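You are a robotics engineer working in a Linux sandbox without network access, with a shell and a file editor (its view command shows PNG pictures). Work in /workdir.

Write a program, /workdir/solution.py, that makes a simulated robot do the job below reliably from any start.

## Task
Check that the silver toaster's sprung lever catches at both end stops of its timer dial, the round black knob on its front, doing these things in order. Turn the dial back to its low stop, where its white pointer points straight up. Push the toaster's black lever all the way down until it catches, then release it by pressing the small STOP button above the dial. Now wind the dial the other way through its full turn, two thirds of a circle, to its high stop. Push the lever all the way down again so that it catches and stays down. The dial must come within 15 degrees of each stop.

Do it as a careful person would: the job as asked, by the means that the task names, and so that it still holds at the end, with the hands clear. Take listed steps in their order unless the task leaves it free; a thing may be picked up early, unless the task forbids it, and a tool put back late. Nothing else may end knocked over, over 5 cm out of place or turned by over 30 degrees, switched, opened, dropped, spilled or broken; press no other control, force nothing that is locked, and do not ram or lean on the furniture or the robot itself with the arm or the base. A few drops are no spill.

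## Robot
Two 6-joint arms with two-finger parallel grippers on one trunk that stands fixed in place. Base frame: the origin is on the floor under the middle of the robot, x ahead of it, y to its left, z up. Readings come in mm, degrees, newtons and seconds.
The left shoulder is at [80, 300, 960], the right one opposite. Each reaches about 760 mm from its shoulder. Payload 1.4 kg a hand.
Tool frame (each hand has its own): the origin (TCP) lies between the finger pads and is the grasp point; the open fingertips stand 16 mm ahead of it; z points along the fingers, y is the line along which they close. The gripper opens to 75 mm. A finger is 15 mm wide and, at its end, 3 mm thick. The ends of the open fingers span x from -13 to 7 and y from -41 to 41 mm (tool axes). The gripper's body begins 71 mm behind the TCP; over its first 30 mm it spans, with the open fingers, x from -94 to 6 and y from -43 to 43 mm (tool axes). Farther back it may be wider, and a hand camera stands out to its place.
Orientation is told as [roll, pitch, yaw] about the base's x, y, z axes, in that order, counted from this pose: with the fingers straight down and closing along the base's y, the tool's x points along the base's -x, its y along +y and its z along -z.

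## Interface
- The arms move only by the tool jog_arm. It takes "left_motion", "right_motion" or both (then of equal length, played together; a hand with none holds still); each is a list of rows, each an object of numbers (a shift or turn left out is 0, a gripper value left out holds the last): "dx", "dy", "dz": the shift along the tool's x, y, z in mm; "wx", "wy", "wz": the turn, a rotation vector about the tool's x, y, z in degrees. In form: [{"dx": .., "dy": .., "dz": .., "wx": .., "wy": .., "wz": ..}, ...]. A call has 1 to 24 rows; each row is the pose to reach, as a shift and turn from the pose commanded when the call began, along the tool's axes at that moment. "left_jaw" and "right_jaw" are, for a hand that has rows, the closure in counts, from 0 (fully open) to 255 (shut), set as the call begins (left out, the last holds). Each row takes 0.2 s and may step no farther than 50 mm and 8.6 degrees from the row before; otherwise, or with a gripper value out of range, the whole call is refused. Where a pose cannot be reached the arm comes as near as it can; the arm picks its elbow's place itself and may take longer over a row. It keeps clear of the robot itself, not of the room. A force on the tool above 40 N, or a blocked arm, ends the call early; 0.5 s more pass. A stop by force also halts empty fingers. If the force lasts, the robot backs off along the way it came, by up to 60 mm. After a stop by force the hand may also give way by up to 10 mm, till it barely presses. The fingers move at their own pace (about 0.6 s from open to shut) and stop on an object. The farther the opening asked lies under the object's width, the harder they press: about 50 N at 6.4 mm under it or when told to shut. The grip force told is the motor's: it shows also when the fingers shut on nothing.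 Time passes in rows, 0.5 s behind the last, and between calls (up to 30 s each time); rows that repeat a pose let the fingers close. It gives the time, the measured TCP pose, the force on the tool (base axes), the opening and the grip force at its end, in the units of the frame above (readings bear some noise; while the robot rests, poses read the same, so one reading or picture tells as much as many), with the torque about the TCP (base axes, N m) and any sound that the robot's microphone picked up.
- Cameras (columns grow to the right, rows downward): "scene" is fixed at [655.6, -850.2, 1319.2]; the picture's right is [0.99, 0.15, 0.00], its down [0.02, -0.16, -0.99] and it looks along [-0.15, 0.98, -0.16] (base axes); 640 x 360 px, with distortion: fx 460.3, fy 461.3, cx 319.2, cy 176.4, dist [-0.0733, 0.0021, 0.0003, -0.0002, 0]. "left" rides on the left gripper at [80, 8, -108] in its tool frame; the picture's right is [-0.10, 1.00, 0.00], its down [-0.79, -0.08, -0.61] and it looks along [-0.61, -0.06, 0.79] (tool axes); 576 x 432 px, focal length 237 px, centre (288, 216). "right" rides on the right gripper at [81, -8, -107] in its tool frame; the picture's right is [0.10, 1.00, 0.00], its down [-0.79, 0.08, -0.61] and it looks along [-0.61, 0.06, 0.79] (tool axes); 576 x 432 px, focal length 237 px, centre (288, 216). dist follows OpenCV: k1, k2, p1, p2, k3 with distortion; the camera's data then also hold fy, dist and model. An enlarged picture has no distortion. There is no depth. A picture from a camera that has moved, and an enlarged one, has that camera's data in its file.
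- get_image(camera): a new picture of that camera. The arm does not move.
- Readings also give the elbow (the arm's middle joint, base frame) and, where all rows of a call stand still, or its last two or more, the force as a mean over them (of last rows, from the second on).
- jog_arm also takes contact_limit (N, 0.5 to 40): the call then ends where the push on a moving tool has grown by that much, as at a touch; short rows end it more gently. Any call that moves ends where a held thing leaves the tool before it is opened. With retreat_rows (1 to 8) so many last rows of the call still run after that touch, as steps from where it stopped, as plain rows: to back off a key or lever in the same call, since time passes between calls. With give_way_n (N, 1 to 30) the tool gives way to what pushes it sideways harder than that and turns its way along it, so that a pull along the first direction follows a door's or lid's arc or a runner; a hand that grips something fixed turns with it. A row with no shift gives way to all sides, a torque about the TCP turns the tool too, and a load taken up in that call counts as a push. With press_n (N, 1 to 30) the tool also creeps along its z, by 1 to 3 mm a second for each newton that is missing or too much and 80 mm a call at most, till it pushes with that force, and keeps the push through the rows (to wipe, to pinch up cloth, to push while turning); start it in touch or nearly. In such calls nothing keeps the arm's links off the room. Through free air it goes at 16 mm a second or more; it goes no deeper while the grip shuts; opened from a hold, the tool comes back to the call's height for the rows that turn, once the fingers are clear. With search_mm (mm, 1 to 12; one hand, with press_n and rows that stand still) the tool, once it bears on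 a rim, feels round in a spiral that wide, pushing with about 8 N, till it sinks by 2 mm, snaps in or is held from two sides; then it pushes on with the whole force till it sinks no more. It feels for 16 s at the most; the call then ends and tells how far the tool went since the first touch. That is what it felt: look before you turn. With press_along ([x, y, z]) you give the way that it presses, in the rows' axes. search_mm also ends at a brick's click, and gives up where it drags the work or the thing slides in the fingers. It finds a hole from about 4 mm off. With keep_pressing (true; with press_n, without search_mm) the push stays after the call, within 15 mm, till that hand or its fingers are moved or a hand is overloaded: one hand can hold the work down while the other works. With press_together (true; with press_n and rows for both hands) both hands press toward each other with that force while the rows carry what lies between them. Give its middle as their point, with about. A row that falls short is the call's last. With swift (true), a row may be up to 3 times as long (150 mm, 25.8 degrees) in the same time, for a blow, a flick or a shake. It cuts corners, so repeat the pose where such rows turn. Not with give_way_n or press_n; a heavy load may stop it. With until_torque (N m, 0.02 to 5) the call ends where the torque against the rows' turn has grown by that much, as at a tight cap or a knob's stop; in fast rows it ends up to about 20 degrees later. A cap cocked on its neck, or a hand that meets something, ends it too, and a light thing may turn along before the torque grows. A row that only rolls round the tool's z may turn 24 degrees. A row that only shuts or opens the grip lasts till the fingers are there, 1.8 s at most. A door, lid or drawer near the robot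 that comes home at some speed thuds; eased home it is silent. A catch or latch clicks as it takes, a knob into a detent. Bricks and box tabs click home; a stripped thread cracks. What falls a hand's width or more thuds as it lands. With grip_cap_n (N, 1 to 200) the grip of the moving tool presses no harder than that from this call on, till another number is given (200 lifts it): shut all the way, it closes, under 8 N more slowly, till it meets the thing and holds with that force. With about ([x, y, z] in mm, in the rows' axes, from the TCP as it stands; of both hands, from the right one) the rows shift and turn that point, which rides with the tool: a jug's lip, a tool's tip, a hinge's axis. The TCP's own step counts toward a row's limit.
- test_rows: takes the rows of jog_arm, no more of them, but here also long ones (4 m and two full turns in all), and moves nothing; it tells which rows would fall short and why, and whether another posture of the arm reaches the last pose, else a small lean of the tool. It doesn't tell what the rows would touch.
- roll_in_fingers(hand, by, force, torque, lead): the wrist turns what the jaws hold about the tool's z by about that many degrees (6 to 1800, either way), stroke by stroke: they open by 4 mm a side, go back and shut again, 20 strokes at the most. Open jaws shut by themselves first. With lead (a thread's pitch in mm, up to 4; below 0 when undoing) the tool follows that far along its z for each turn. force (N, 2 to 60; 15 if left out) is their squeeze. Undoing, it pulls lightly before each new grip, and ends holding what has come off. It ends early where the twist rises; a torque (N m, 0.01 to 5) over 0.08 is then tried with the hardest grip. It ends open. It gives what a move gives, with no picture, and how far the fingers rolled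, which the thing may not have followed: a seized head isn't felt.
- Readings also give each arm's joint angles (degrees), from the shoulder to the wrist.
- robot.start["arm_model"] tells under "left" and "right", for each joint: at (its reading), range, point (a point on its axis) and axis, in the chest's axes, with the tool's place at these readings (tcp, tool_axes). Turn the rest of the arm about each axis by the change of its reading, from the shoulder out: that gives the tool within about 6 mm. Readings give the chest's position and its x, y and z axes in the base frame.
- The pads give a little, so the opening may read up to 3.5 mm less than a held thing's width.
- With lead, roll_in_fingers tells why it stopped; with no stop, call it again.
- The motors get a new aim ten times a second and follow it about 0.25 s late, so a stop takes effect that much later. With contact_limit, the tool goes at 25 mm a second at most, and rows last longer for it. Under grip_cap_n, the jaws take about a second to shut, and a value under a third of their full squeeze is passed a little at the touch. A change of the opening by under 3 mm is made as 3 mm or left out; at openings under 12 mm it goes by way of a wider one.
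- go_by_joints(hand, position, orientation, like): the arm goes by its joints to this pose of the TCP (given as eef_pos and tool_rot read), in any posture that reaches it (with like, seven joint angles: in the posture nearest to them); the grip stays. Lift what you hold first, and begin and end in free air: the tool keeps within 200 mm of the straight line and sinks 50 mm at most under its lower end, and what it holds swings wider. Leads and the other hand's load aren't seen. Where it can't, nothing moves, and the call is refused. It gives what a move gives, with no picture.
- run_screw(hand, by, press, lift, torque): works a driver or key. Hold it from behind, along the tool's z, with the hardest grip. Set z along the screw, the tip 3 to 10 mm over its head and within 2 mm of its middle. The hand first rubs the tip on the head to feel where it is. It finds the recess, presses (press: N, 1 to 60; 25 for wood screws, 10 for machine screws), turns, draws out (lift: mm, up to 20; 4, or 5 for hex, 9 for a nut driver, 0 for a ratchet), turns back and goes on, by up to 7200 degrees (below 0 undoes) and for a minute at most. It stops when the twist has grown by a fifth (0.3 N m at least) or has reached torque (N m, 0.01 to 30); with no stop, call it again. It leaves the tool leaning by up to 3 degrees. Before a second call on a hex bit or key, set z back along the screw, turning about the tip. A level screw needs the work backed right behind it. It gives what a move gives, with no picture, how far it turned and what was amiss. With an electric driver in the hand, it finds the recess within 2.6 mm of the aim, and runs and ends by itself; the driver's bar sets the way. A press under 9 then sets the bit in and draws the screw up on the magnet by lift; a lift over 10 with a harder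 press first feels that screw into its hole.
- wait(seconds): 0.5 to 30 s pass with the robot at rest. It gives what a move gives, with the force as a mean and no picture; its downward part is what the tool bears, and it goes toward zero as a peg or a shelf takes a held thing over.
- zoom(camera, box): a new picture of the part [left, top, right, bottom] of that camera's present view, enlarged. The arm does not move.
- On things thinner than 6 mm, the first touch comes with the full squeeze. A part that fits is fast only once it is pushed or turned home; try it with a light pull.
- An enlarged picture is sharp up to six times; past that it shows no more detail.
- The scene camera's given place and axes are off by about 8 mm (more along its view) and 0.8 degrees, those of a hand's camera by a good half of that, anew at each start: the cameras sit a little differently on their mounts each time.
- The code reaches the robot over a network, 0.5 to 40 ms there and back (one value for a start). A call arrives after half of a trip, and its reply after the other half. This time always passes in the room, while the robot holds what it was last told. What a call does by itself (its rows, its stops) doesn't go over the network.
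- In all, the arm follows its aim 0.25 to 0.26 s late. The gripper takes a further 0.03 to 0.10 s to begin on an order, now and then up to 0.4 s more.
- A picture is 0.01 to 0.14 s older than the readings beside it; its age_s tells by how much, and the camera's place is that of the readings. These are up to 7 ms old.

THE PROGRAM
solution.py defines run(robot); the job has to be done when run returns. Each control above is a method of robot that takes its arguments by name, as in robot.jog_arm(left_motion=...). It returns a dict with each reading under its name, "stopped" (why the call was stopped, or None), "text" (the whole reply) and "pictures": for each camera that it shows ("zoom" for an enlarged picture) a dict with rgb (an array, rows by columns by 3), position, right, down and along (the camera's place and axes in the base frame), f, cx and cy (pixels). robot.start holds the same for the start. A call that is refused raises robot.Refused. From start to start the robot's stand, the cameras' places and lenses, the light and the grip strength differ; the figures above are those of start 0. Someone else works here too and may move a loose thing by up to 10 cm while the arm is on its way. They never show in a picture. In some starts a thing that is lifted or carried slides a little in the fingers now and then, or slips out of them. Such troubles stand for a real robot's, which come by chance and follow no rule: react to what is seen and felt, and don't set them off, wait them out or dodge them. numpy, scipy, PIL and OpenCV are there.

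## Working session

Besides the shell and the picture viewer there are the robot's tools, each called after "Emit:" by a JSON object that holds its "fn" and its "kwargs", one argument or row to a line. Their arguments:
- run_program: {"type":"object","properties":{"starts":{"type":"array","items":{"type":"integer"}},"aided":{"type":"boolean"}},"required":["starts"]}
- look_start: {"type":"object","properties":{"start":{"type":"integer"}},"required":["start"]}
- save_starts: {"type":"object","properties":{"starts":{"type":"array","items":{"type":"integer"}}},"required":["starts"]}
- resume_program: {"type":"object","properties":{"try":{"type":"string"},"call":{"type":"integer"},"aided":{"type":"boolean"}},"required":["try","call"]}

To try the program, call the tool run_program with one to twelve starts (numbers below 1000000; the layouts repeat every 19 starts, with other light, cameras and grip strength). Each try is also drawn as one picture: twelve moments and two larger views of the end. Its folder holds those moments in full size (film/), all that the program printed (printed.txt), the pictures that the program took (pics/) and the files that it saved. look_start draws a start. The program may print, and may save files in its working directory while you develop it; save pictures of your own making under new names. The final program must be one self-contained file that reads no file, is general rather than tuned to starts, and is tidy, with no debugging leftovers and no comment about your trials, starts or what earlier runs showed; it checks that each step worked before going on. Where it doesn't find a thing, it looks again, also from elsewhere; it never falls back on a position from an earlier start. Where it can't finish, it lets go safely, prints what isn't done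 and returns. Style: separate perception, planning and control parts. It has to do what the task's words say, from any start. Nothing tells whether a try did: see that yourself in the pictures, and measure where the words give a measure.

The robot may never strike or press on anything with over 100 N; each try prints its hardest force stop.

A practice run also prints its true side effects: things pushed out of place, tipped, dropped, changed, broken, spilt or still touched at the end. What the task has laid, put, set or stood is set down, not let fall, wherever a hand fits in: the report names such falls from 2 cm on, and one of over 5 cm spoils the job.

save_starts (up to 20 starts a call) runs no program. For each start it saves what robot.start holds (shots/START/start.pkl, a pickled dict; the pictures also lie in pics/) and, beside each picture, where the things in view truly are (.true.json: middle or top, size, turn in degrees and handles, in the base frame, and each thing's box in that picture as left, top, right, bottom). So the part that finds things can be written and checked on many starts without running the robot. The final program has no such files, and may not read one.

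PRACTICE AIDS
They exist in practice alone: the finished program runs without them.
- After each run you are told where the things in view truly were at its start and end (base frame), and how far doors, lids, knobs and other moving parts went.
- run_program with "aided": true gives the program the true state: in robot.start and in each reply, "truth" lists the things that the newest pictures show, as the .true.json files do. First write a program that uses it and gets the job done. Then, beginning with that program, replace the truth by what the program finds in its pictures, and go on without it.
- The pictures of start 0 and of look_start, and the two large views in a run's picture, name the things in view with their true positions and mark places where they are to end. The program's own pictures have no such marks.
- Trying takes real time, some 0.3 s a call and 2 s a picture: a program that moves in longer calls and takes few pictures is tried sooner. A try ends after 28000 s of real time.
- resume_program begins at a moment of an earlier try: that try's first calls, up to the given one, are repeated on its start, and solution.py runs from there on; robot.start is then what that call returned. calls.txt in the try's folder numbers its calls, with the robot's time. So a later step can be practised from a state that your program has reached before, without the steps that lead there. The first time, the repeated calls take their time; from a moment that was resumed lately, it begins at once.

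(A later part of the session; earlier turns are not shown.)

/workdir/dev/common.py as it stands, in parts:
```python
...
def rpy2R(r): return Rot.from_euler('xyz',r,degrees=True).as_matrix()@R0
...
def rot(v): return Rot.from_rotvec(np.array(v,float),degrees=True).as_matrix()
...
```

```bash
cd /workdir; cat > dev/fitdims.py <<'EOF'
import sys; sys.path.insert(0,'dev')
import numpy as np, cv2, pickle
from common import *
from scipy.optimize import least_squares
from scipy.ndimage import map_coordinates, gaussian_filter
np.set_printoptions(precision=2,suppress=True,linewidth=200)
names=['r','dx0','dx1','bw','bh','bx0','bx1','by','sw','sx','sz0','lw','lh','lx0','lx1','ly','lz','lr']
D0=dict(r=17,dx0=0,dx1=-8,bw=15,bh=11,bx0=-3,bx1=-7,by=0,sw=3.5,sx=0,sz0=10,lw=20,lh=7,lx0=-4,lx1=-28,ly=75,lz=103,lr=3)
def box(x0,x1,y0,y1,z0,z1): return np.array([[x,y,z] for x in(x0,x1) for y in(y0,y1) for z in(z0,z1)],float)
U=np.array([[np.cos(a)*np.cos(b),np.sin(a)*np.cos(b),np.sin(b)] for a in np.radians(np.arange(0,91,22.5)) for b in np.radians(np.arange(0,91,22.5))])
def rbox(x0,x1,y0,y1,z0,z1,r):
    c=np.array([x0+x1,y0+y1,z0+z1])/2; h=np.abs([x1-x0,y1-y0,z1-z0])/2
    return np.vstack([c+np.array([i,j,k])*(h-r+r*U) for i in(-1,1) for j in(-1,1) for k in(-1,1)])
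def parts(D):
    a=np.radians(np.arange(0,360,7.5))
    disc=np.vstack([np.c_[0*a+x,D['r']*np.cos(a),D['r']*np.sin(a)] for x in(D['dx0'],D['dx1'])])
    return dict(disc=disc,button=box(D['bx0'],D['bx1'],D['by']-D['bw'],D['by']+D['bw'],55-D['bh'],55+D['bh']),
      slot=box(D['sx'],D['sx'],75-D['sw'],75+D['sw'],D['sz0'],110),
      lever=rbox(D['lx0'],D['lx1'],D['ly']-D['lw'],D['ly']+D['lw'],D['lz']-D['lh'],D['lz']+D['lh'],D['lr']))
def proj(pic,x,P):
    W=P@rot(x[3:]).T+x[:3]-pic['position']
    z=W@pic['along']
    return np.c_[pic['cx']+pic['f']*(W@pic['right'])/z,pic['cy']+pic['f']*(W@pic['down'])/z]
RIDGE=box(-8,-19.5,-6,6,-17.5,17.5)@rot([100,0,0]).T
def fingermask(pic,r):
    p=np.array(r['left_eef_pos']);R=rpy2R(r['left_tool_rot']);g=r['left_finger_gap']/2
    m=np.zeros(pic['rgb'].shape[:2],np.uint8)
    for s in(-1,1):
        P=np.array([[x,s*(g+y),z] for x,y,z in[(9,-5,19),(9,10,19),(-15,-8,19),(10,-5,-70),(10,40,-70),(-90,-8,-60),(-90,30,-60)]])
        uv=proj(pic,np.zeros(6),P@R.T+p)
        cv2.fillConvexPoly(m,cv2.convexHull(uv.astype(np.int32)),1)
    return m
def matches(pic,g,mask,x,D,L):
    out=[];PP=parts(D)
    hull={k:proj(pic,x,P) for k,P in PP.items()}; hull['ridge']=proj(pic,x,RIDGE)
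    cvh={k:cv2.convexHull(v.astype(np.float32)) for k,v in hull.items()}
    for k,P in PP.items():
        uv=hull[k]; idx=cv2.convexHull(uv.astype(np.float32),returnPoints=False)[:,0]; c=uv.mean(0)
        acc=0
        for i,j in zip(idx,np.roll(idx,-1)):
            e=uv[j]-uv[i]; l=np.linalg.norm(e)
            if l<1e-3: continue
            t=e/l;n=np.array([t[1],-t[0]]); n*=np.sign(n@(uv[i]-c))
            s=np.arange(acc,l,4.); acc=(acc-l)%4
            for si in s:
                q=uv[i]+t*si
                if not(3<q[0]<g.shape[1]-4 and 3<q[1]<g.shape[0]-4) or mask[int(q[1]),int(q[0])]: continue
                occ={'disc':'ridge','slot':'lever'}.get(k)
                if occ and cv2.pointPolygonTest(cvh[occ],tuple(map(float,q)),True)>-3: continue
                ts=np.arange(-L,L+.01,.5)
                pr=np.mean([map_coordinates(g,(q+o*t+ts[:,None]*n).T[::-1]-0.5,order=1,mode='nearest') for o in(-1,0,1)],0)
                gr=np.gradient(pr); sc=gr/(pr+10)*np.exp(-.5*(ts/L)**2)
                b=np.argmax(sc[1:-1])+1
                while 1<b<len(ts)-2 and max(gr[b-1],gr[b+1])>gr[b]: b+=1 if gr[b+1]>gr[b-1] else -1
                if gr[b]<1.5 or b in(1,len(ts)-2): continue
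                w=np.clip(gr[max(b-3,0):b+4]-gr[b]*.4,0,None); d=(w@ts[max(b-3,0):b+4])/w.sum()
                out.append((k,i,j,si/l,q+d*n,n))
    return out
def res(pic,x,D,M,PP=None):
    PP=PP or parts(D)
    P=np.array([PP[k][i]*(1-a)+PP[k][j]*a for k,i,j,a,q,n in M])
    return np.sum((proj(pic,x,P)-np.array([m[4] for m in M]))*np.array([m[5] for m in M]),1)
if __name__=='__main__':
    V=[]
    for tag,r,rd,_ in pickle.load(open('runs/004_start0/log.pkl','rb')):
        if tag=='zoomleft':
            pic=r['pictures']['zoom']; g=gaussian_filter(pic['rgb'].astype(float).mean(2),.7)
            V.append([pic,g,fingermask(pic,rd),None,rd])
    D=dict(D0)
    for v in V:
        pic,g,mask,_,rd=v
        # coarse shift by template
        x=np.array([650,47,971,0,0,0.]); best=[]
        t=np.zeros(g.shape,np.float32)
        for P in parts(D).values(): cv2.fillConvexPoly(t,cv2.convexHull(proj(pic,x,P).astype(np.int32)),1)
        t=gaussian_filter(t,2)-gaussian_filter(t,8); t*=1-mask
        lg=np.log(g+10); b=(gaussian_filter(lg,8)-gaussian_filter(lg,2)).astype(np.float32)*(1-mask)
        cc=cv2.matchTemplate(np.pad(b,60),t.astype(np.float32),cv2.TM_CCORR); sh=np.array(np.unravel_index(cc.argmax(),cc.shape))[::-1]-60
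        z=(x[:3]-pic['position'])@pic['along']
        x[:3]+=(sh[0]*pic['right']+sh[1]*pic['down'])*z/pic['f']; x0=x.copy()
        for L in(16,12,8,5,3):
            M=matches(pic,g,mask,x,D,L)
            x=least_squares(lambda x:np.r_[res(pic,x,D,M),(x-x0)/[10,10,10,3,3,3]],x,loss='soft_l1',f_scale=L/6).x
        v[3]=x
    for it in range(4):
        MM=[matches(v[0],v[1],v[2],v[3],D,3) for v in V]
        def f(z):
            Dz=dict(zip(names,z[:len(names)])); PP=parts(Dz)
            return np.concatenate([res(v[0],z[len(names)+6*i:][:6],Dz,M,PP) for i,(v,M) in enumerate(zip(V,MM))]+[(z[:len(names)]-[D0[n] for n in names])/1.,[(Dz['dx1']+8)*100]])
        z=least_squares(f,np.r_[[D[n] for n in names],np.concatenate([v[3] for v in V])],loss='soft_l1',f_scale=.3,max_nfev=12).x
        D=dict(zip(names,z[:len(names)]))
        for i,v in enumerate(V): v[3]=z[len(names)+6*i:][:6]
        print({k:round(float(v),2) for k,v in D.items()},np.median(np.abs(f(z))))
    ims=[]
    for v,M in zip(V,MM):
        print(v[4]['left_eef_pos'],v[4]['left_tool_rot'],v[3]-[650,47,971,0,0,0],len(M),np.median(np.abs(res(v[0],v[3],D,M))).round(2))
        im=v[0]['rgb'].copy(); im[v[2]>0,2]=120
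        for P in list(parts(D).values())+[RIDGE]: cv2.polylines(im,[cv2.convexHull(((proj(v[0],v[3],P)-.5)*16).astype(np.int32))],True,(0,255,0),1,cv2.LINE_AA,4)
        ims.append(im)
    cv2.imwrite('pics/s.png',np.vstack([np.hstack(ims[i*3:i*3+3]) for i in range(3)])[...,::-1])
    pickle.dump((D,[v[3] for v in V]),open('dev/dims.pkl','wb'))
EOF
time python3 dev/fitdims.py
```

```text
{'r': 16.94, 'dx0': -2.6, 'dx1': -8.0, 'bw': 15.38, 'bh': 11.47, 'bx0': -4.97, 'bx1': -9.03, 'by': 0.38, 'sw': 3.74, 'sx': -2.15, 'sz0': 11.04, 'lw': 19.59, 'lh': 6.65, 'lx0': -5.03, 'lx1': -29.73, 'ly': 74.91, 'lz': 102.71, 'lr': 3.17} 0.16959893080681154
{'r': 16.84, 'dx0': -2.21, 'dx1': -8.0, 'bw': 15.41, 'bh': 11.5, 'bx0': -4.27, 'bx1': -8.38, 'by': 0.34, 'sw': 3.74, 'sx': -1.42, 'sz0': 11.55, 'lw': 19.56, 'lh': 6.56, 'lx0': -3.95, 'lx1': -29.02, 'ly': 74.95, 'lz': 102.76, 'lr': 3.06} 0.17495132944154865
{'r': 16.83, 'dx0': -2.23, 'dx1': -8.0, 'bw': 15.46, 'bh': 11.53, 'bx0': -4.27, 'bx1': -8.14, 'by': 0.35, 'sw': 3.74, 'sx': -1.54, 'sz0': 11.58, 'lw': 19.2, 'lh': 6.52, 'lx0': -4.22, 'lx1': -29.42, 'ly': 74.77, 'lz': 102.72, 'lr': 2.74} 0.17169837928808312
{'r': 16.8, 'dx0': -2.08, 'dx1': -8.0, 'bw': 15.53, 'bh': 11.58, 'bx0': -4.29, 'bx1': -7.89, 'by': 0.26, 'sw': 3.74, 'sx': -1.22, 'sz0': 11.97, 'lw': 19.28, 'lh': 6.49, 'lx0': -4.18, 'lx1': -29.1, 'ly': 75.07, 'lz': 102.75, 'lr': 2.59} 0.17518186263869037
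[476.4, 102.0, 1027.6] [0.2, -52.3, -0.6] [-15.03  -4.5    0.93   3.14  -6.6  -10.67] 187 0.21
[538.0, 89.6, 1023.6] [-0.6, -53.4, 0.7] [-10.49  -0.93   0.57   2.38  -0.27  -3.13] 177 0.24
[541.5, 129.0, 1015.5] [-0.1, -52.5, -24.8] [-9.83  2.33  3.1   2.31 -0.96 -3.16] 196 0.18
[539.6, 61.9, 1023.0] [-0.9, -52.9, 25.6] [-10.43  -7.47  -2.06   2.58   0.98  -2.01] 175 0.31
[539.0, 89.6, 1044.2] [-0.5, -35.8, 0.4] [-11.88  -2.15   4.88   1.51  -0.48  -5.51] 174 0.19
[561.4, 90.9, 1003.5] [0.3, -69.4, -0.2] [-10.73  -2.31  -2.65   1.51   9.33  -0.83] 148 0.21
[589.8, 48.7, 1012.3] [-0.4, -65.2, 0.3] [-4.27 -1.67  1.19  2.48 -7.6  -0.39] 163 0.33
[579.8, 45.5, 978.7] [-38.9, -58.4, 34.5] [-7.78 -1.71  2.19  2.64 -0.82 -1.99] 111 0.19
[579.8, 47.1, 978.4] [-61.6, -44.3, 52.9] [-8.37 -1.52  2.49  2.89 -1.18 -1.34] 123 0.1
[580.4, 45.9, 993.6] [-76.9, -27.4, 62.2] [-8.33 -1.    1.6   3.25 -1.95 -1.07] 174 0.15
[579.7, 48.2, 974.8] [-62.4, -43.5, 53.2] [-9.58 -4.33  2.17  2.96 -1.01 -1.5 ] 121 0.09
[579.4, 48.7, 987.9] [-41.4, -58.4, 36.7] [-8.9  -3.23  0.59  3.04 -0.95 -1.83] 122 0.19
[579.1, 47.7, 987.6] [-1.3, -65.3, 1.4] [-9.45 -3.09  0.35  3.66  0.31 -4.65] 103 0.15
[578.9, 48.0, 989.2] [39.9, -59.0, -35.6] [-9.95 -2.35  0.51  2.99  0.83 -1.81] 140 0.21
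[579.2, 49.4, 985.8] [62.5, -43.9, -53.8] [-9.02 -2.3   0.17  2.79  0.9  -1.58] 194 0.1
[580.4, 48.0, 990.0] [76.1, -27.7, -61.7] [-9.11 -1.64 -0.37  3.01  1.12 -1.1 ] 225 0.16
[581.4, 44.3, 980.6] [63.5, -43.6, -54.2] [-7.46  0.51  1.33  2.78  0.9  -1.36] 176 0.14
[580.9, 44.7, 980.0] [41.5, -57.6, -36.9] [-7.7   0.07  1.39  2.7   0.56 -1.5 ] 140 0.11
[580.0, 45.2, 979.4] [2.4, -64.2, -2.3] [-7.69 -0.63  1.87  2.94  0.01 -2.99] 111 0.17
real	1m25.704s
user	1m17.860s
sys	0m0.462s
```

View /workdir/pics/s.png

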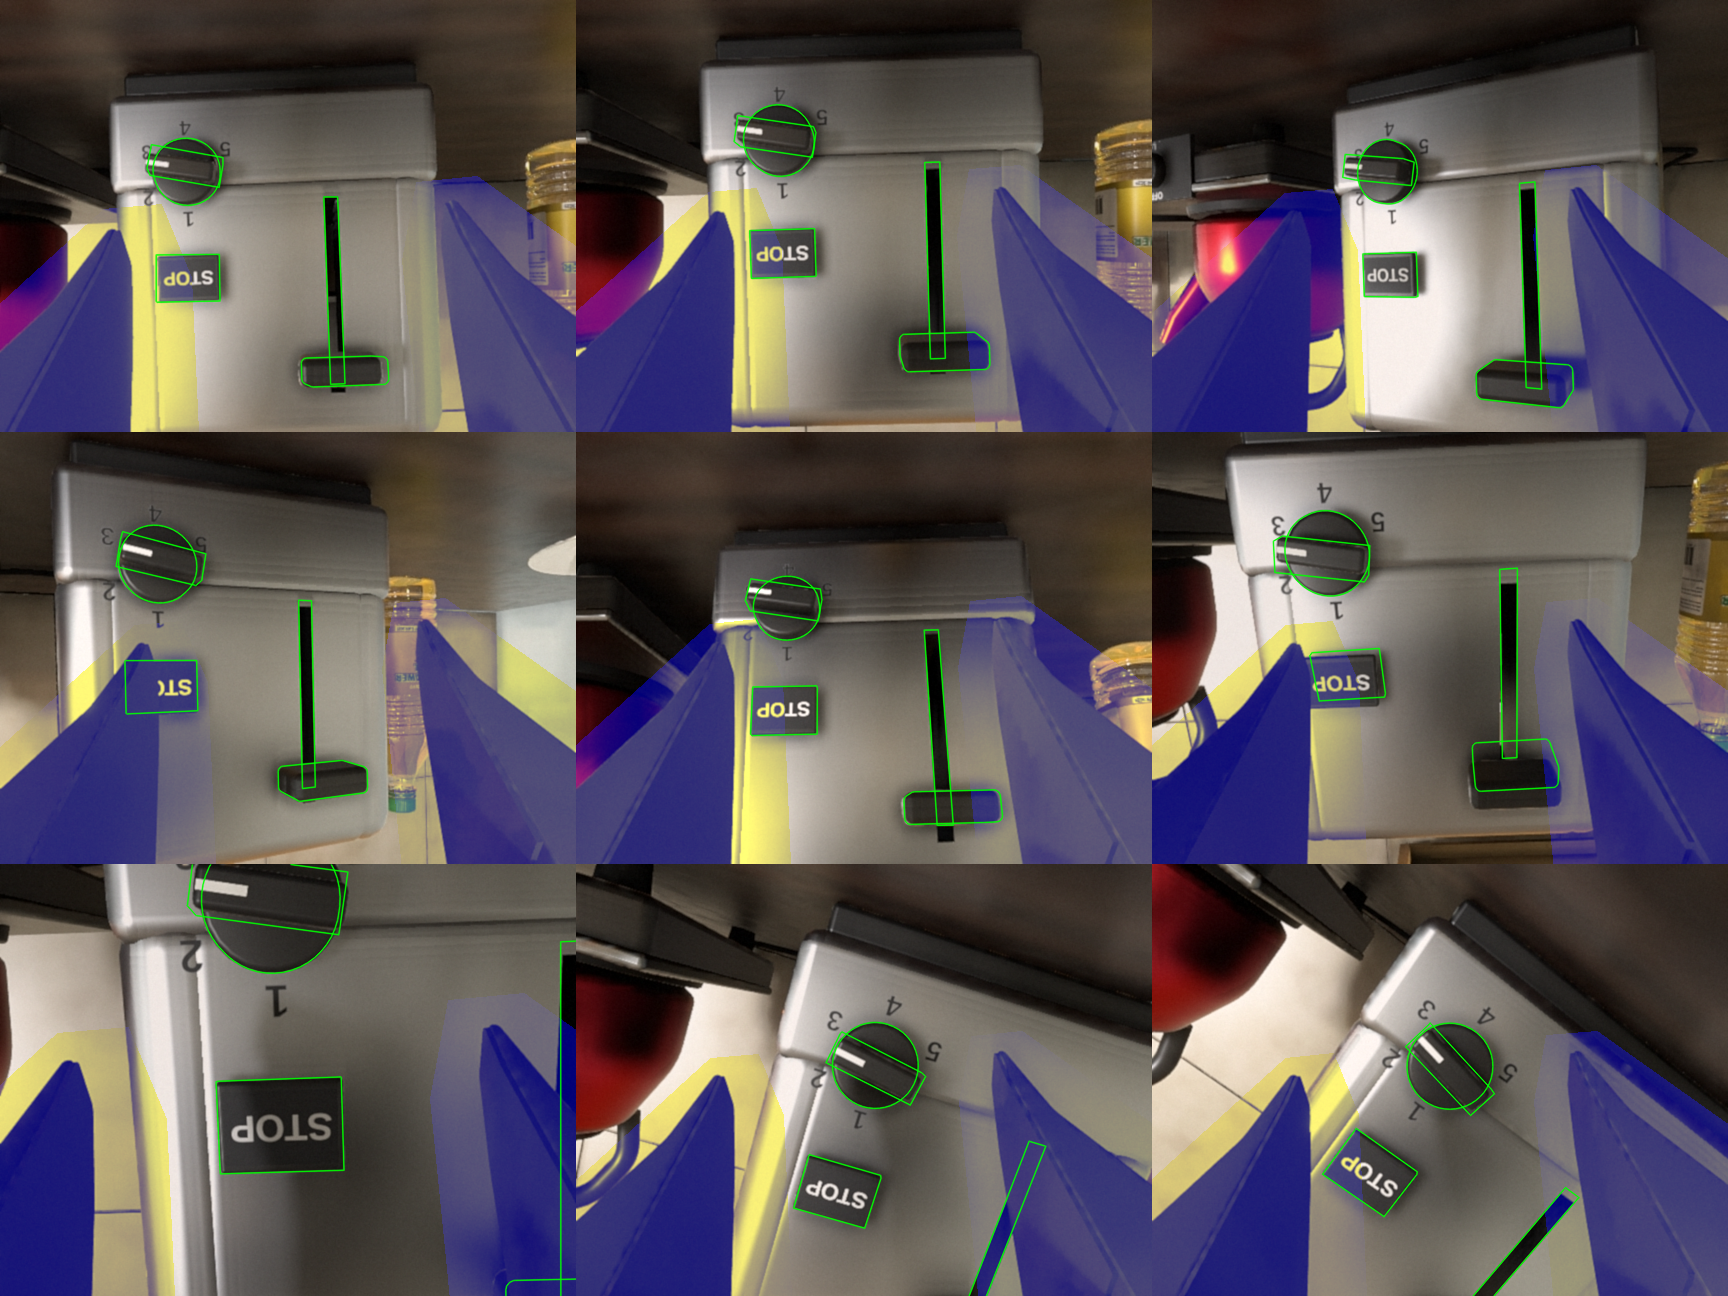

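```bash
cd /workdir; cat > dev/tips.py <<'EOF'
import sys; sys.path.insert(0,'dev')
from common import *
import cv2
np.set_printoptions(precision=3,suppress=True,linewidth=200)
tiles=[]
for s in range(19):
    st=pickle.load(open(f'shots/{s}/start.pkl','rb')); pic=st['pictures']['left']
    R=rpy2R(st['left_tool_rot']);p=np.array(st['left_eef_pos'])
    print(s,R.T@(pic['position']-p),R.T@pic['right'],R.T@pic['along'],pic['f'],pic['cx'],pic['cy'],pic.get('dist'),pic['rgb'].shape)
    tiles.append(pic['rgb'][150:300,170:410])
tiles.append(tiles[0]*0)
cv2.imwrite('pics/s2.png',np.vstack([np.hstack(tiles[i*5:i*5+5]) for i in range(4)])[...,::-1])
im=cv2.imread('runs/004_start0/pics/020_zoom.png')
a=im[150:350,0:160];b=im[130:330,430:576]
c=cv2.imread('runs/004_start0/pics/022_zoom.png')[90:290,230:400]
d=cv2.imread('runs/003_start0/pics/014_zoom.png')[130:330,200:370]
o=np.hstack([a,b,c,d]).astype(float); o=np.clip((o/255)**.6*255,0,255).astype(np.uint8)
cv2.imwrite('pics/s.png',cv2.resize(o,None,fx=3,fy=3,interpolation=cv2.INTER_CUBIC))
EOF
python3 dev/tips.py
```

```text
0 [  79.711    7.469 -108.602] [-0.098  0.995  0.   ] [-0.609 -0.06   0.791] 237.1 288.0 216.0 None (432, 576, 3)
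1 [  79.494    8.116 -108.425] [-0.096  0.995 -0.   ] [-0.609 -0.059  0.791] 237.1 288.0 216.0 None (432, 576, 3)
2 [  79.514    8.235 -108.262] [-0.099  0.995 -0.   ] [-0.609 -0.06   0.791] 237.1 288.0 216.0 None (432, 576, 3)
3 [  79.659    7.826 -108.219] [-0.098  0.995 -0.001] [-0.608 -0.06   0.792] 237.1 288.0 216.0 None (432, 576, 3)
4 [  79.388    7.839 -108.281] [-0.098  0.995 -0.   ] [-0.608 -0.059  0.791] 237.1 288.0 216.0 None (432, 576, 3)
5 [  79.52     7.415 -108.209] [-0.097  0.995 -0.001] [-0.611 -0.058  0.79 ] 237.1 288.0 216.0 None (432, 576, 3)
6 [  80.187    7.753 -108.229] [-0.096  0.995 -0.002] [-0.609 -0.057  0.791] 237.1 288.0 216.0 None (432, 576, 3)
7 [  80.381    7.661 -108.081] [-0.097  0.995  0.   ] [-0.611 -0.06   0.79 ] 237.1 288.0 216.0 None (432, 576, 3)
8 [  79.411    7.555 -108.189] [-0.097  0.995 -0.   ] [-0.61 -0.06  0.79] 237.1 288.0 216.0 None (432, 576, 3)
9 [  79.516    7.745 -108.034] [-0.095  0.995 -0.002] [-0.611 -0.057  0.79 ] 237.1 288.0 216.0 None (432, 576, 3)
10 [  79.428    8.066 -108.051] [-0.098  0.995 -0.   ] [-0.61 -0.06  0.79] 237.1 288.0 216.0 None (432, 576, 3)
11 [  80.117    8.022 -108.08 ] [-0.096  0.995 -0.003] [-0.609 -0.056  0.791] 237.1 288.0 216.0 None (432, 576, 3)
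12 [  79.716    7.636 -107.893] [-0.097  0.995 -0.002] [-0.61  -0.058  0.79 ] 237.1 288.0 216.0 None (432, 576, 3)
13 [  79.9      7.646 -107.936] [-0.096  0.995  0.001] [-0.608 -0.06   0.791] 237.1 288.0 216.0 None (432, 576, 3)
14 [  80.       7.778 -108.174] [-0.098  0.995  0.001] [-0.609 -0.061  0.791] 237.1 288.0 216.0 None (432, 576, 3)
15 [  80.212    8.266 -107.998] [-0.097  0.995  0.   ] [-0.609 -0.06   0.791] 237.1 288.0 216.0 None (432, 576, 3)
16 [  80.058    7.435 -108.331] [-0.097  0.995  0.001] [-0.609 -0.06   0.791] 237.1 288.0 216.0 None (432, 576, 3)
17 [  79.923    7.595 -108.07 ] [-0.098  0.995 -0.   ] [-0.608 -0.06   0.791] 237.1 288.0 216.0 None (432, 576, 3)
18 [  80.099    7.408 -108.403] [-0.097  0.995 -0.   ] [-0.609 -0.06   0.791] 237.1 288.0 216.0 None (432, 576, 3)
```

View /workdir/pics/s.png

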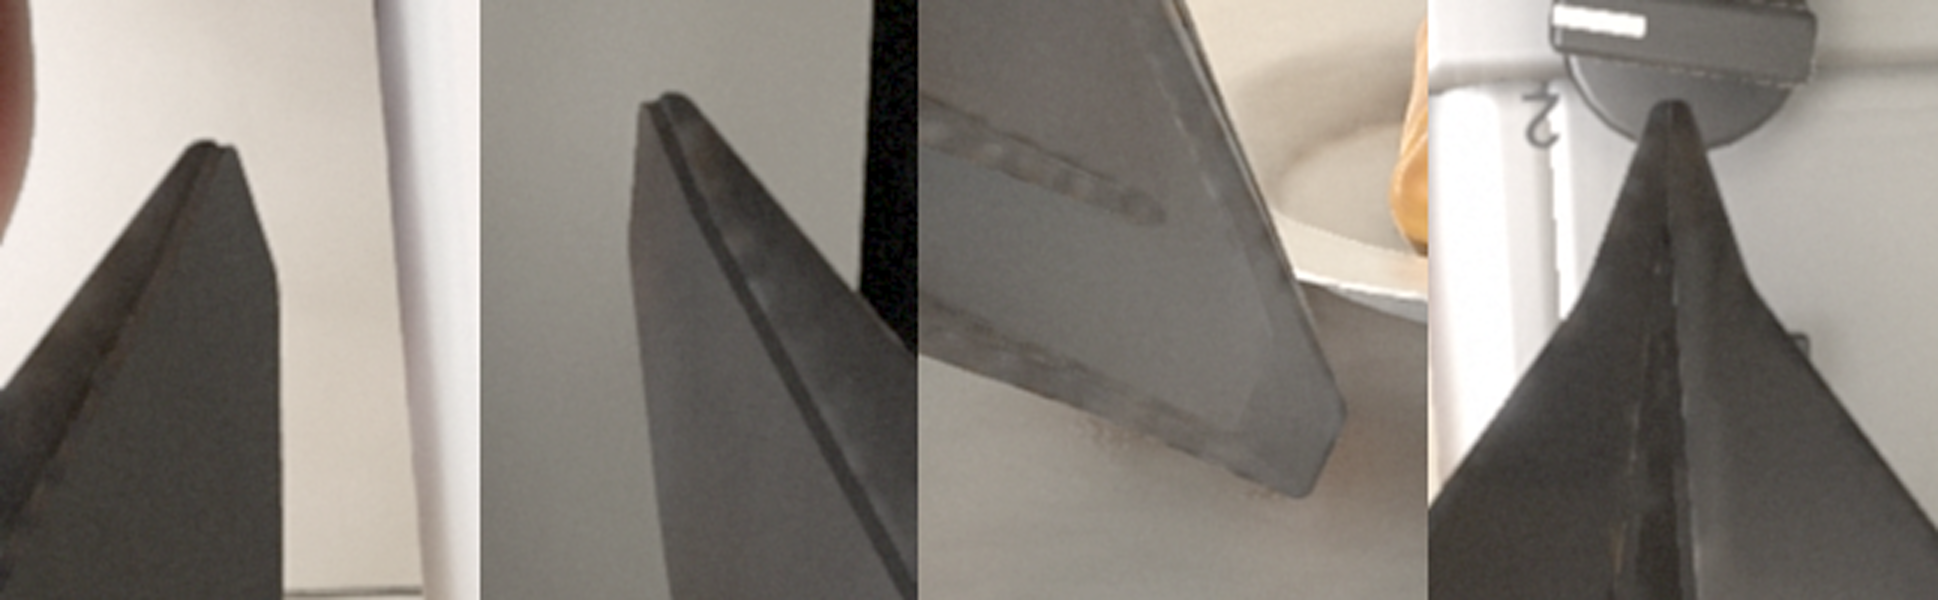

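View /workdir/pics/s2.png

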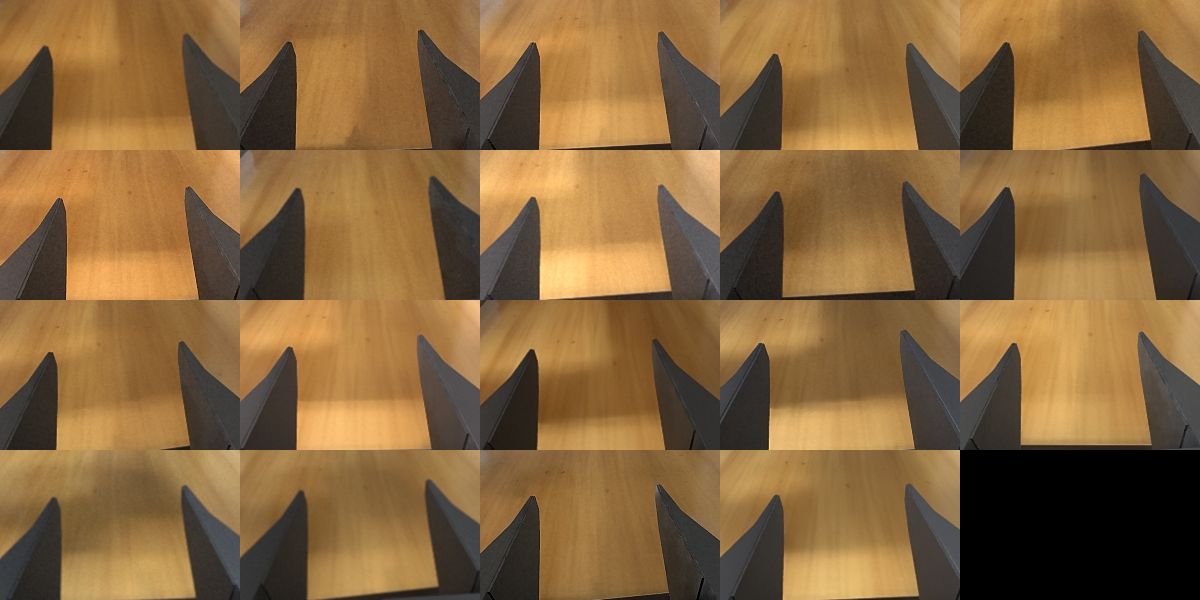

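```bash
cd /workdir; cat > dev/fitfinger.py <<'EOF'
import sys; sys.path.insert(0,'dev')
from common import *
import cv2
from scipy.optimize import least_squares
from scipy.ndimage import map_coordinates, gaussian_filter
np.set_printoptions(precision=2,suppress=True,linewidth=200)
# outline from inner back edge over the tip to the outer edge: (x, y outward, z)
F0=np.array([[-38,0,-18],[-6,0,16],[5,0,16],[5,2.5,16],[6,9,-12],[7,17,-35]],float)
C=np.array([79.8,7.8,-108.2]); AX=np.array([[-0.097,0.995,0],[0,0,0],[-0.6093,-0.0594,0.7907]]); AX[0]/=np.linalg.norm(AX[0]); AX[2]-=AX[0]*(AX[0]@AX[2]); AX[2]/=np.linalg.norm(AX[2]); AX[1]=np.cross(AX[2],AX[0])
def proj(pic,x,P):
    W=(P-C-x[:3])@rot(x[3:])@AX.T
    return np.c_[pic['cx']+pic['f']*W[:,0]/W[:,2],pic['cy']+pic['f']*W[:,1]/W[:,2]]
def pts(F,gap,s): return np.c_[F[:,0],s*(gap/2+F[:,1]),F[:,2]]
def match(pic,g,x,F,gap,L):
    M=[]
    for s in(-1,1):
        uv=proj(pic,x,pts(F,gap,s))
        for i in range(len(F)-1):
            e=uv[i+1]-uv[i];l=np.linalg.norm(e);t=e/l;n=s*np.array([t[1],-t[0]])
            k=max(2,int(l/2))
            for a in (np.arange(k)+.5)/k:
                q=uv[i]+a*e; ts=np.arange(-L,L+.01,.25)
                if not(3<q[0]<g.shape[1]-4 and 3<q[1]<g.shape[0]-4): continue
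                pr=map_coordinates(g,(q+ts[:,None]*n).T[::-1]-.5,order=1,mode='nearest'); gr=np.gradient(pr)*4
                b=gr.argmax()
                if gr[b]<5 or b in(0,len(ts)-1): continue
                w=np.clip(gr-gr[b]*.5,0,None)*(abs(ts-ts[b])<2); M.append((s,i,a,q+n*(w@ts)/w.sum(),n))
    return [np.array(c) for c in zip(*M)]
def res(pic,x,F,gap,M):
    s,i,a,q,n=M; P=F[i]*(1-a[:,None])+F[i+1]*a[:,None]
    return np.sum((proj(pic,x,pts(P,gap,s))-q)*n,1)
V=[]
for s in range(19):
    st=pickle.load(open(f'shots/{s}/start.pkl','rb')); pic=st['pictures']['left']; rgb=pic['rgb'].astype(float)
    V.append([pic,gaussian_filter(rgb[...,0]-rgb[...,2]*.8,.6),np.zeros(6),st['left_finger_gap'],s])
Z=[r['pictures']['zoom'] for tag,r,rd,_ in pickle.load(open('runs/004_start0/log.pkl','rb')) if tag=='zoomleft']
E=[(Z[k],74.9) for k in (0,6,7,9,14)]+[([r['pictures']['zoom'] for tag,r in pickle.load(open('runs/003_start0/log.pkl','rb')) if tag=='zoom'][-2],0)]
F=F0.copy(); sig=np.array([4,4,4,.35,.35,.35])
for v in V:
    for L in(18,14,10,6,4):
        M=match(v[0],v[1],v[2],F,v[3],L)
        v[2]=least_squares(lambda x:np.r_[res(v[0],x,F,v[3],M),x/sig],v[2],loss='soft_l1',f_scale=L/4).x
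free=np.ones(F.shape,bool); free[:3,1]=False
for it in range(6):
    L=6 if it<2 else 3
    MM=[match(v[0],v[1],v[2],F,v[3],L) for v in V]
    ME=[match(p,gaussian_filter(p['rgb'].astype(float).mean(2),.8),V[0][2],F,g,L*1.5) for p,g in E]
    ME[-1]=[c[ME[-1][1]>=2] for c in ME[-1]]
    def f(z):
        Fz=F0.copy(); Fz[free]=z[:free.sum()]; X=z[free.sum():].reshape(-1,6)
        return np.concatenate([res(v[0],x,Fz,v[3],M) for v,x,M in zip(V,X,MM)]+[res(p,X[0],Fz,g,M) for (p,g),M in zip(E,ME)]+[(X/sig).ravel()*.3,X.mean(0)*5,(Fz-F0).ravel()*.1])
    z=least_squares(f,np.r_[F[free],np.concatenate([v[2] for v in V])],loss='soft_l1',f_scale=.4,max_nfev=15).x
    F[free]=z[:free.sum()]
    for v,x in zip(V,z[free.sum():].reshape(-1,6)): v[2]=x
print(F,np.median(abs(f(z)))); X=np.array([v[2] for v in V]); print(X, X.std(0), (X[:,:3]@AX.T).std(0))
ims=[]
for p,g in E:
    im=p['rgb'].copy()
    for s in(-1,1): cv2.polylines(im,[((proj(p,V[0][2],pts(F,g,s))-.5)*16).astype(np.int32)],False,(0,255,0),1,cv2.LINE_AA,4)
    ims.append(im)
cv2.imwrite('pics/s.png',np.vstack([np.hstack(ims[i*3:i*3+3]) for i in range(2)])[...,::-1])
EOF
time python3 dev/fitfinger.py
```

```text
[[-78.46   0.   -89.93]
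 [ -6.17   0.    11.96]
 [  6.33   0.    12.46]
 [  8.39   1.81  10.3 ]
 [  9.05   6.16 -16.75]
 [  8.43  10.73 -22.54]] 0.14999007582582102
[[-4.51 -0.33  8.34 -0.44 -0.09 -0.2 ]
 [-1.8   1.57 -0.33 -0.23 -0.16  0.35]
 [ 1.66  0.3  -3.61 -0.18 -0.31  0.05]
 [ 2.36 -1.82  5.97  0.17  0.21  0.07]
 [-2.79  1.71  2.75 -0.22 -0.24  0.1 ]
 [ 3.7  -3.41 -1.28 -0.17 -0.13  0.19]
 [-5.05 -5.01  0.32 -0.25  0.32  0.1 ]
 [ 1.47 -0.75 -2.91 -0.84  0.53  0.2 ]
 [ 0.8  -2.8  -3.22 -0.11 -0.11 -0.4 ]
 [-6.18  1.4   2.33 -0.33 -0.38  0.79]
 [ 3.15  0.81  2.06 -0.24  0.25 -0.16]
 [ 0.74  1.36  0.01 -0.54  0.05  0.45]
 [ 5.49  2.59 -7.03 -0.44  0.73  0.  ]
 [-6.4   1.24  9.23 -0.65 -0.44  0.19]
 [ 2.2  -0.34 -4.27 -0.41 -0.26  0.13]
 [ 1.32 -1.39  0.88 -0.5   0.01  0.3 ]
 [ 0.78 -4.41 -4.69 -0.14 -0.01  0.07]
 [ 3.26  0.74 -4.52 -0.54 -0.    0.16]
 [-0.24 -3.74  0.08 -0.34  0.25 -0.17]] [3.4  2.23 4.31 0.22 0.3  0.25] [2.25 2.23 5.  ]
real	0m35.020s
user	0m40.623s
sys	0m0.462s
```

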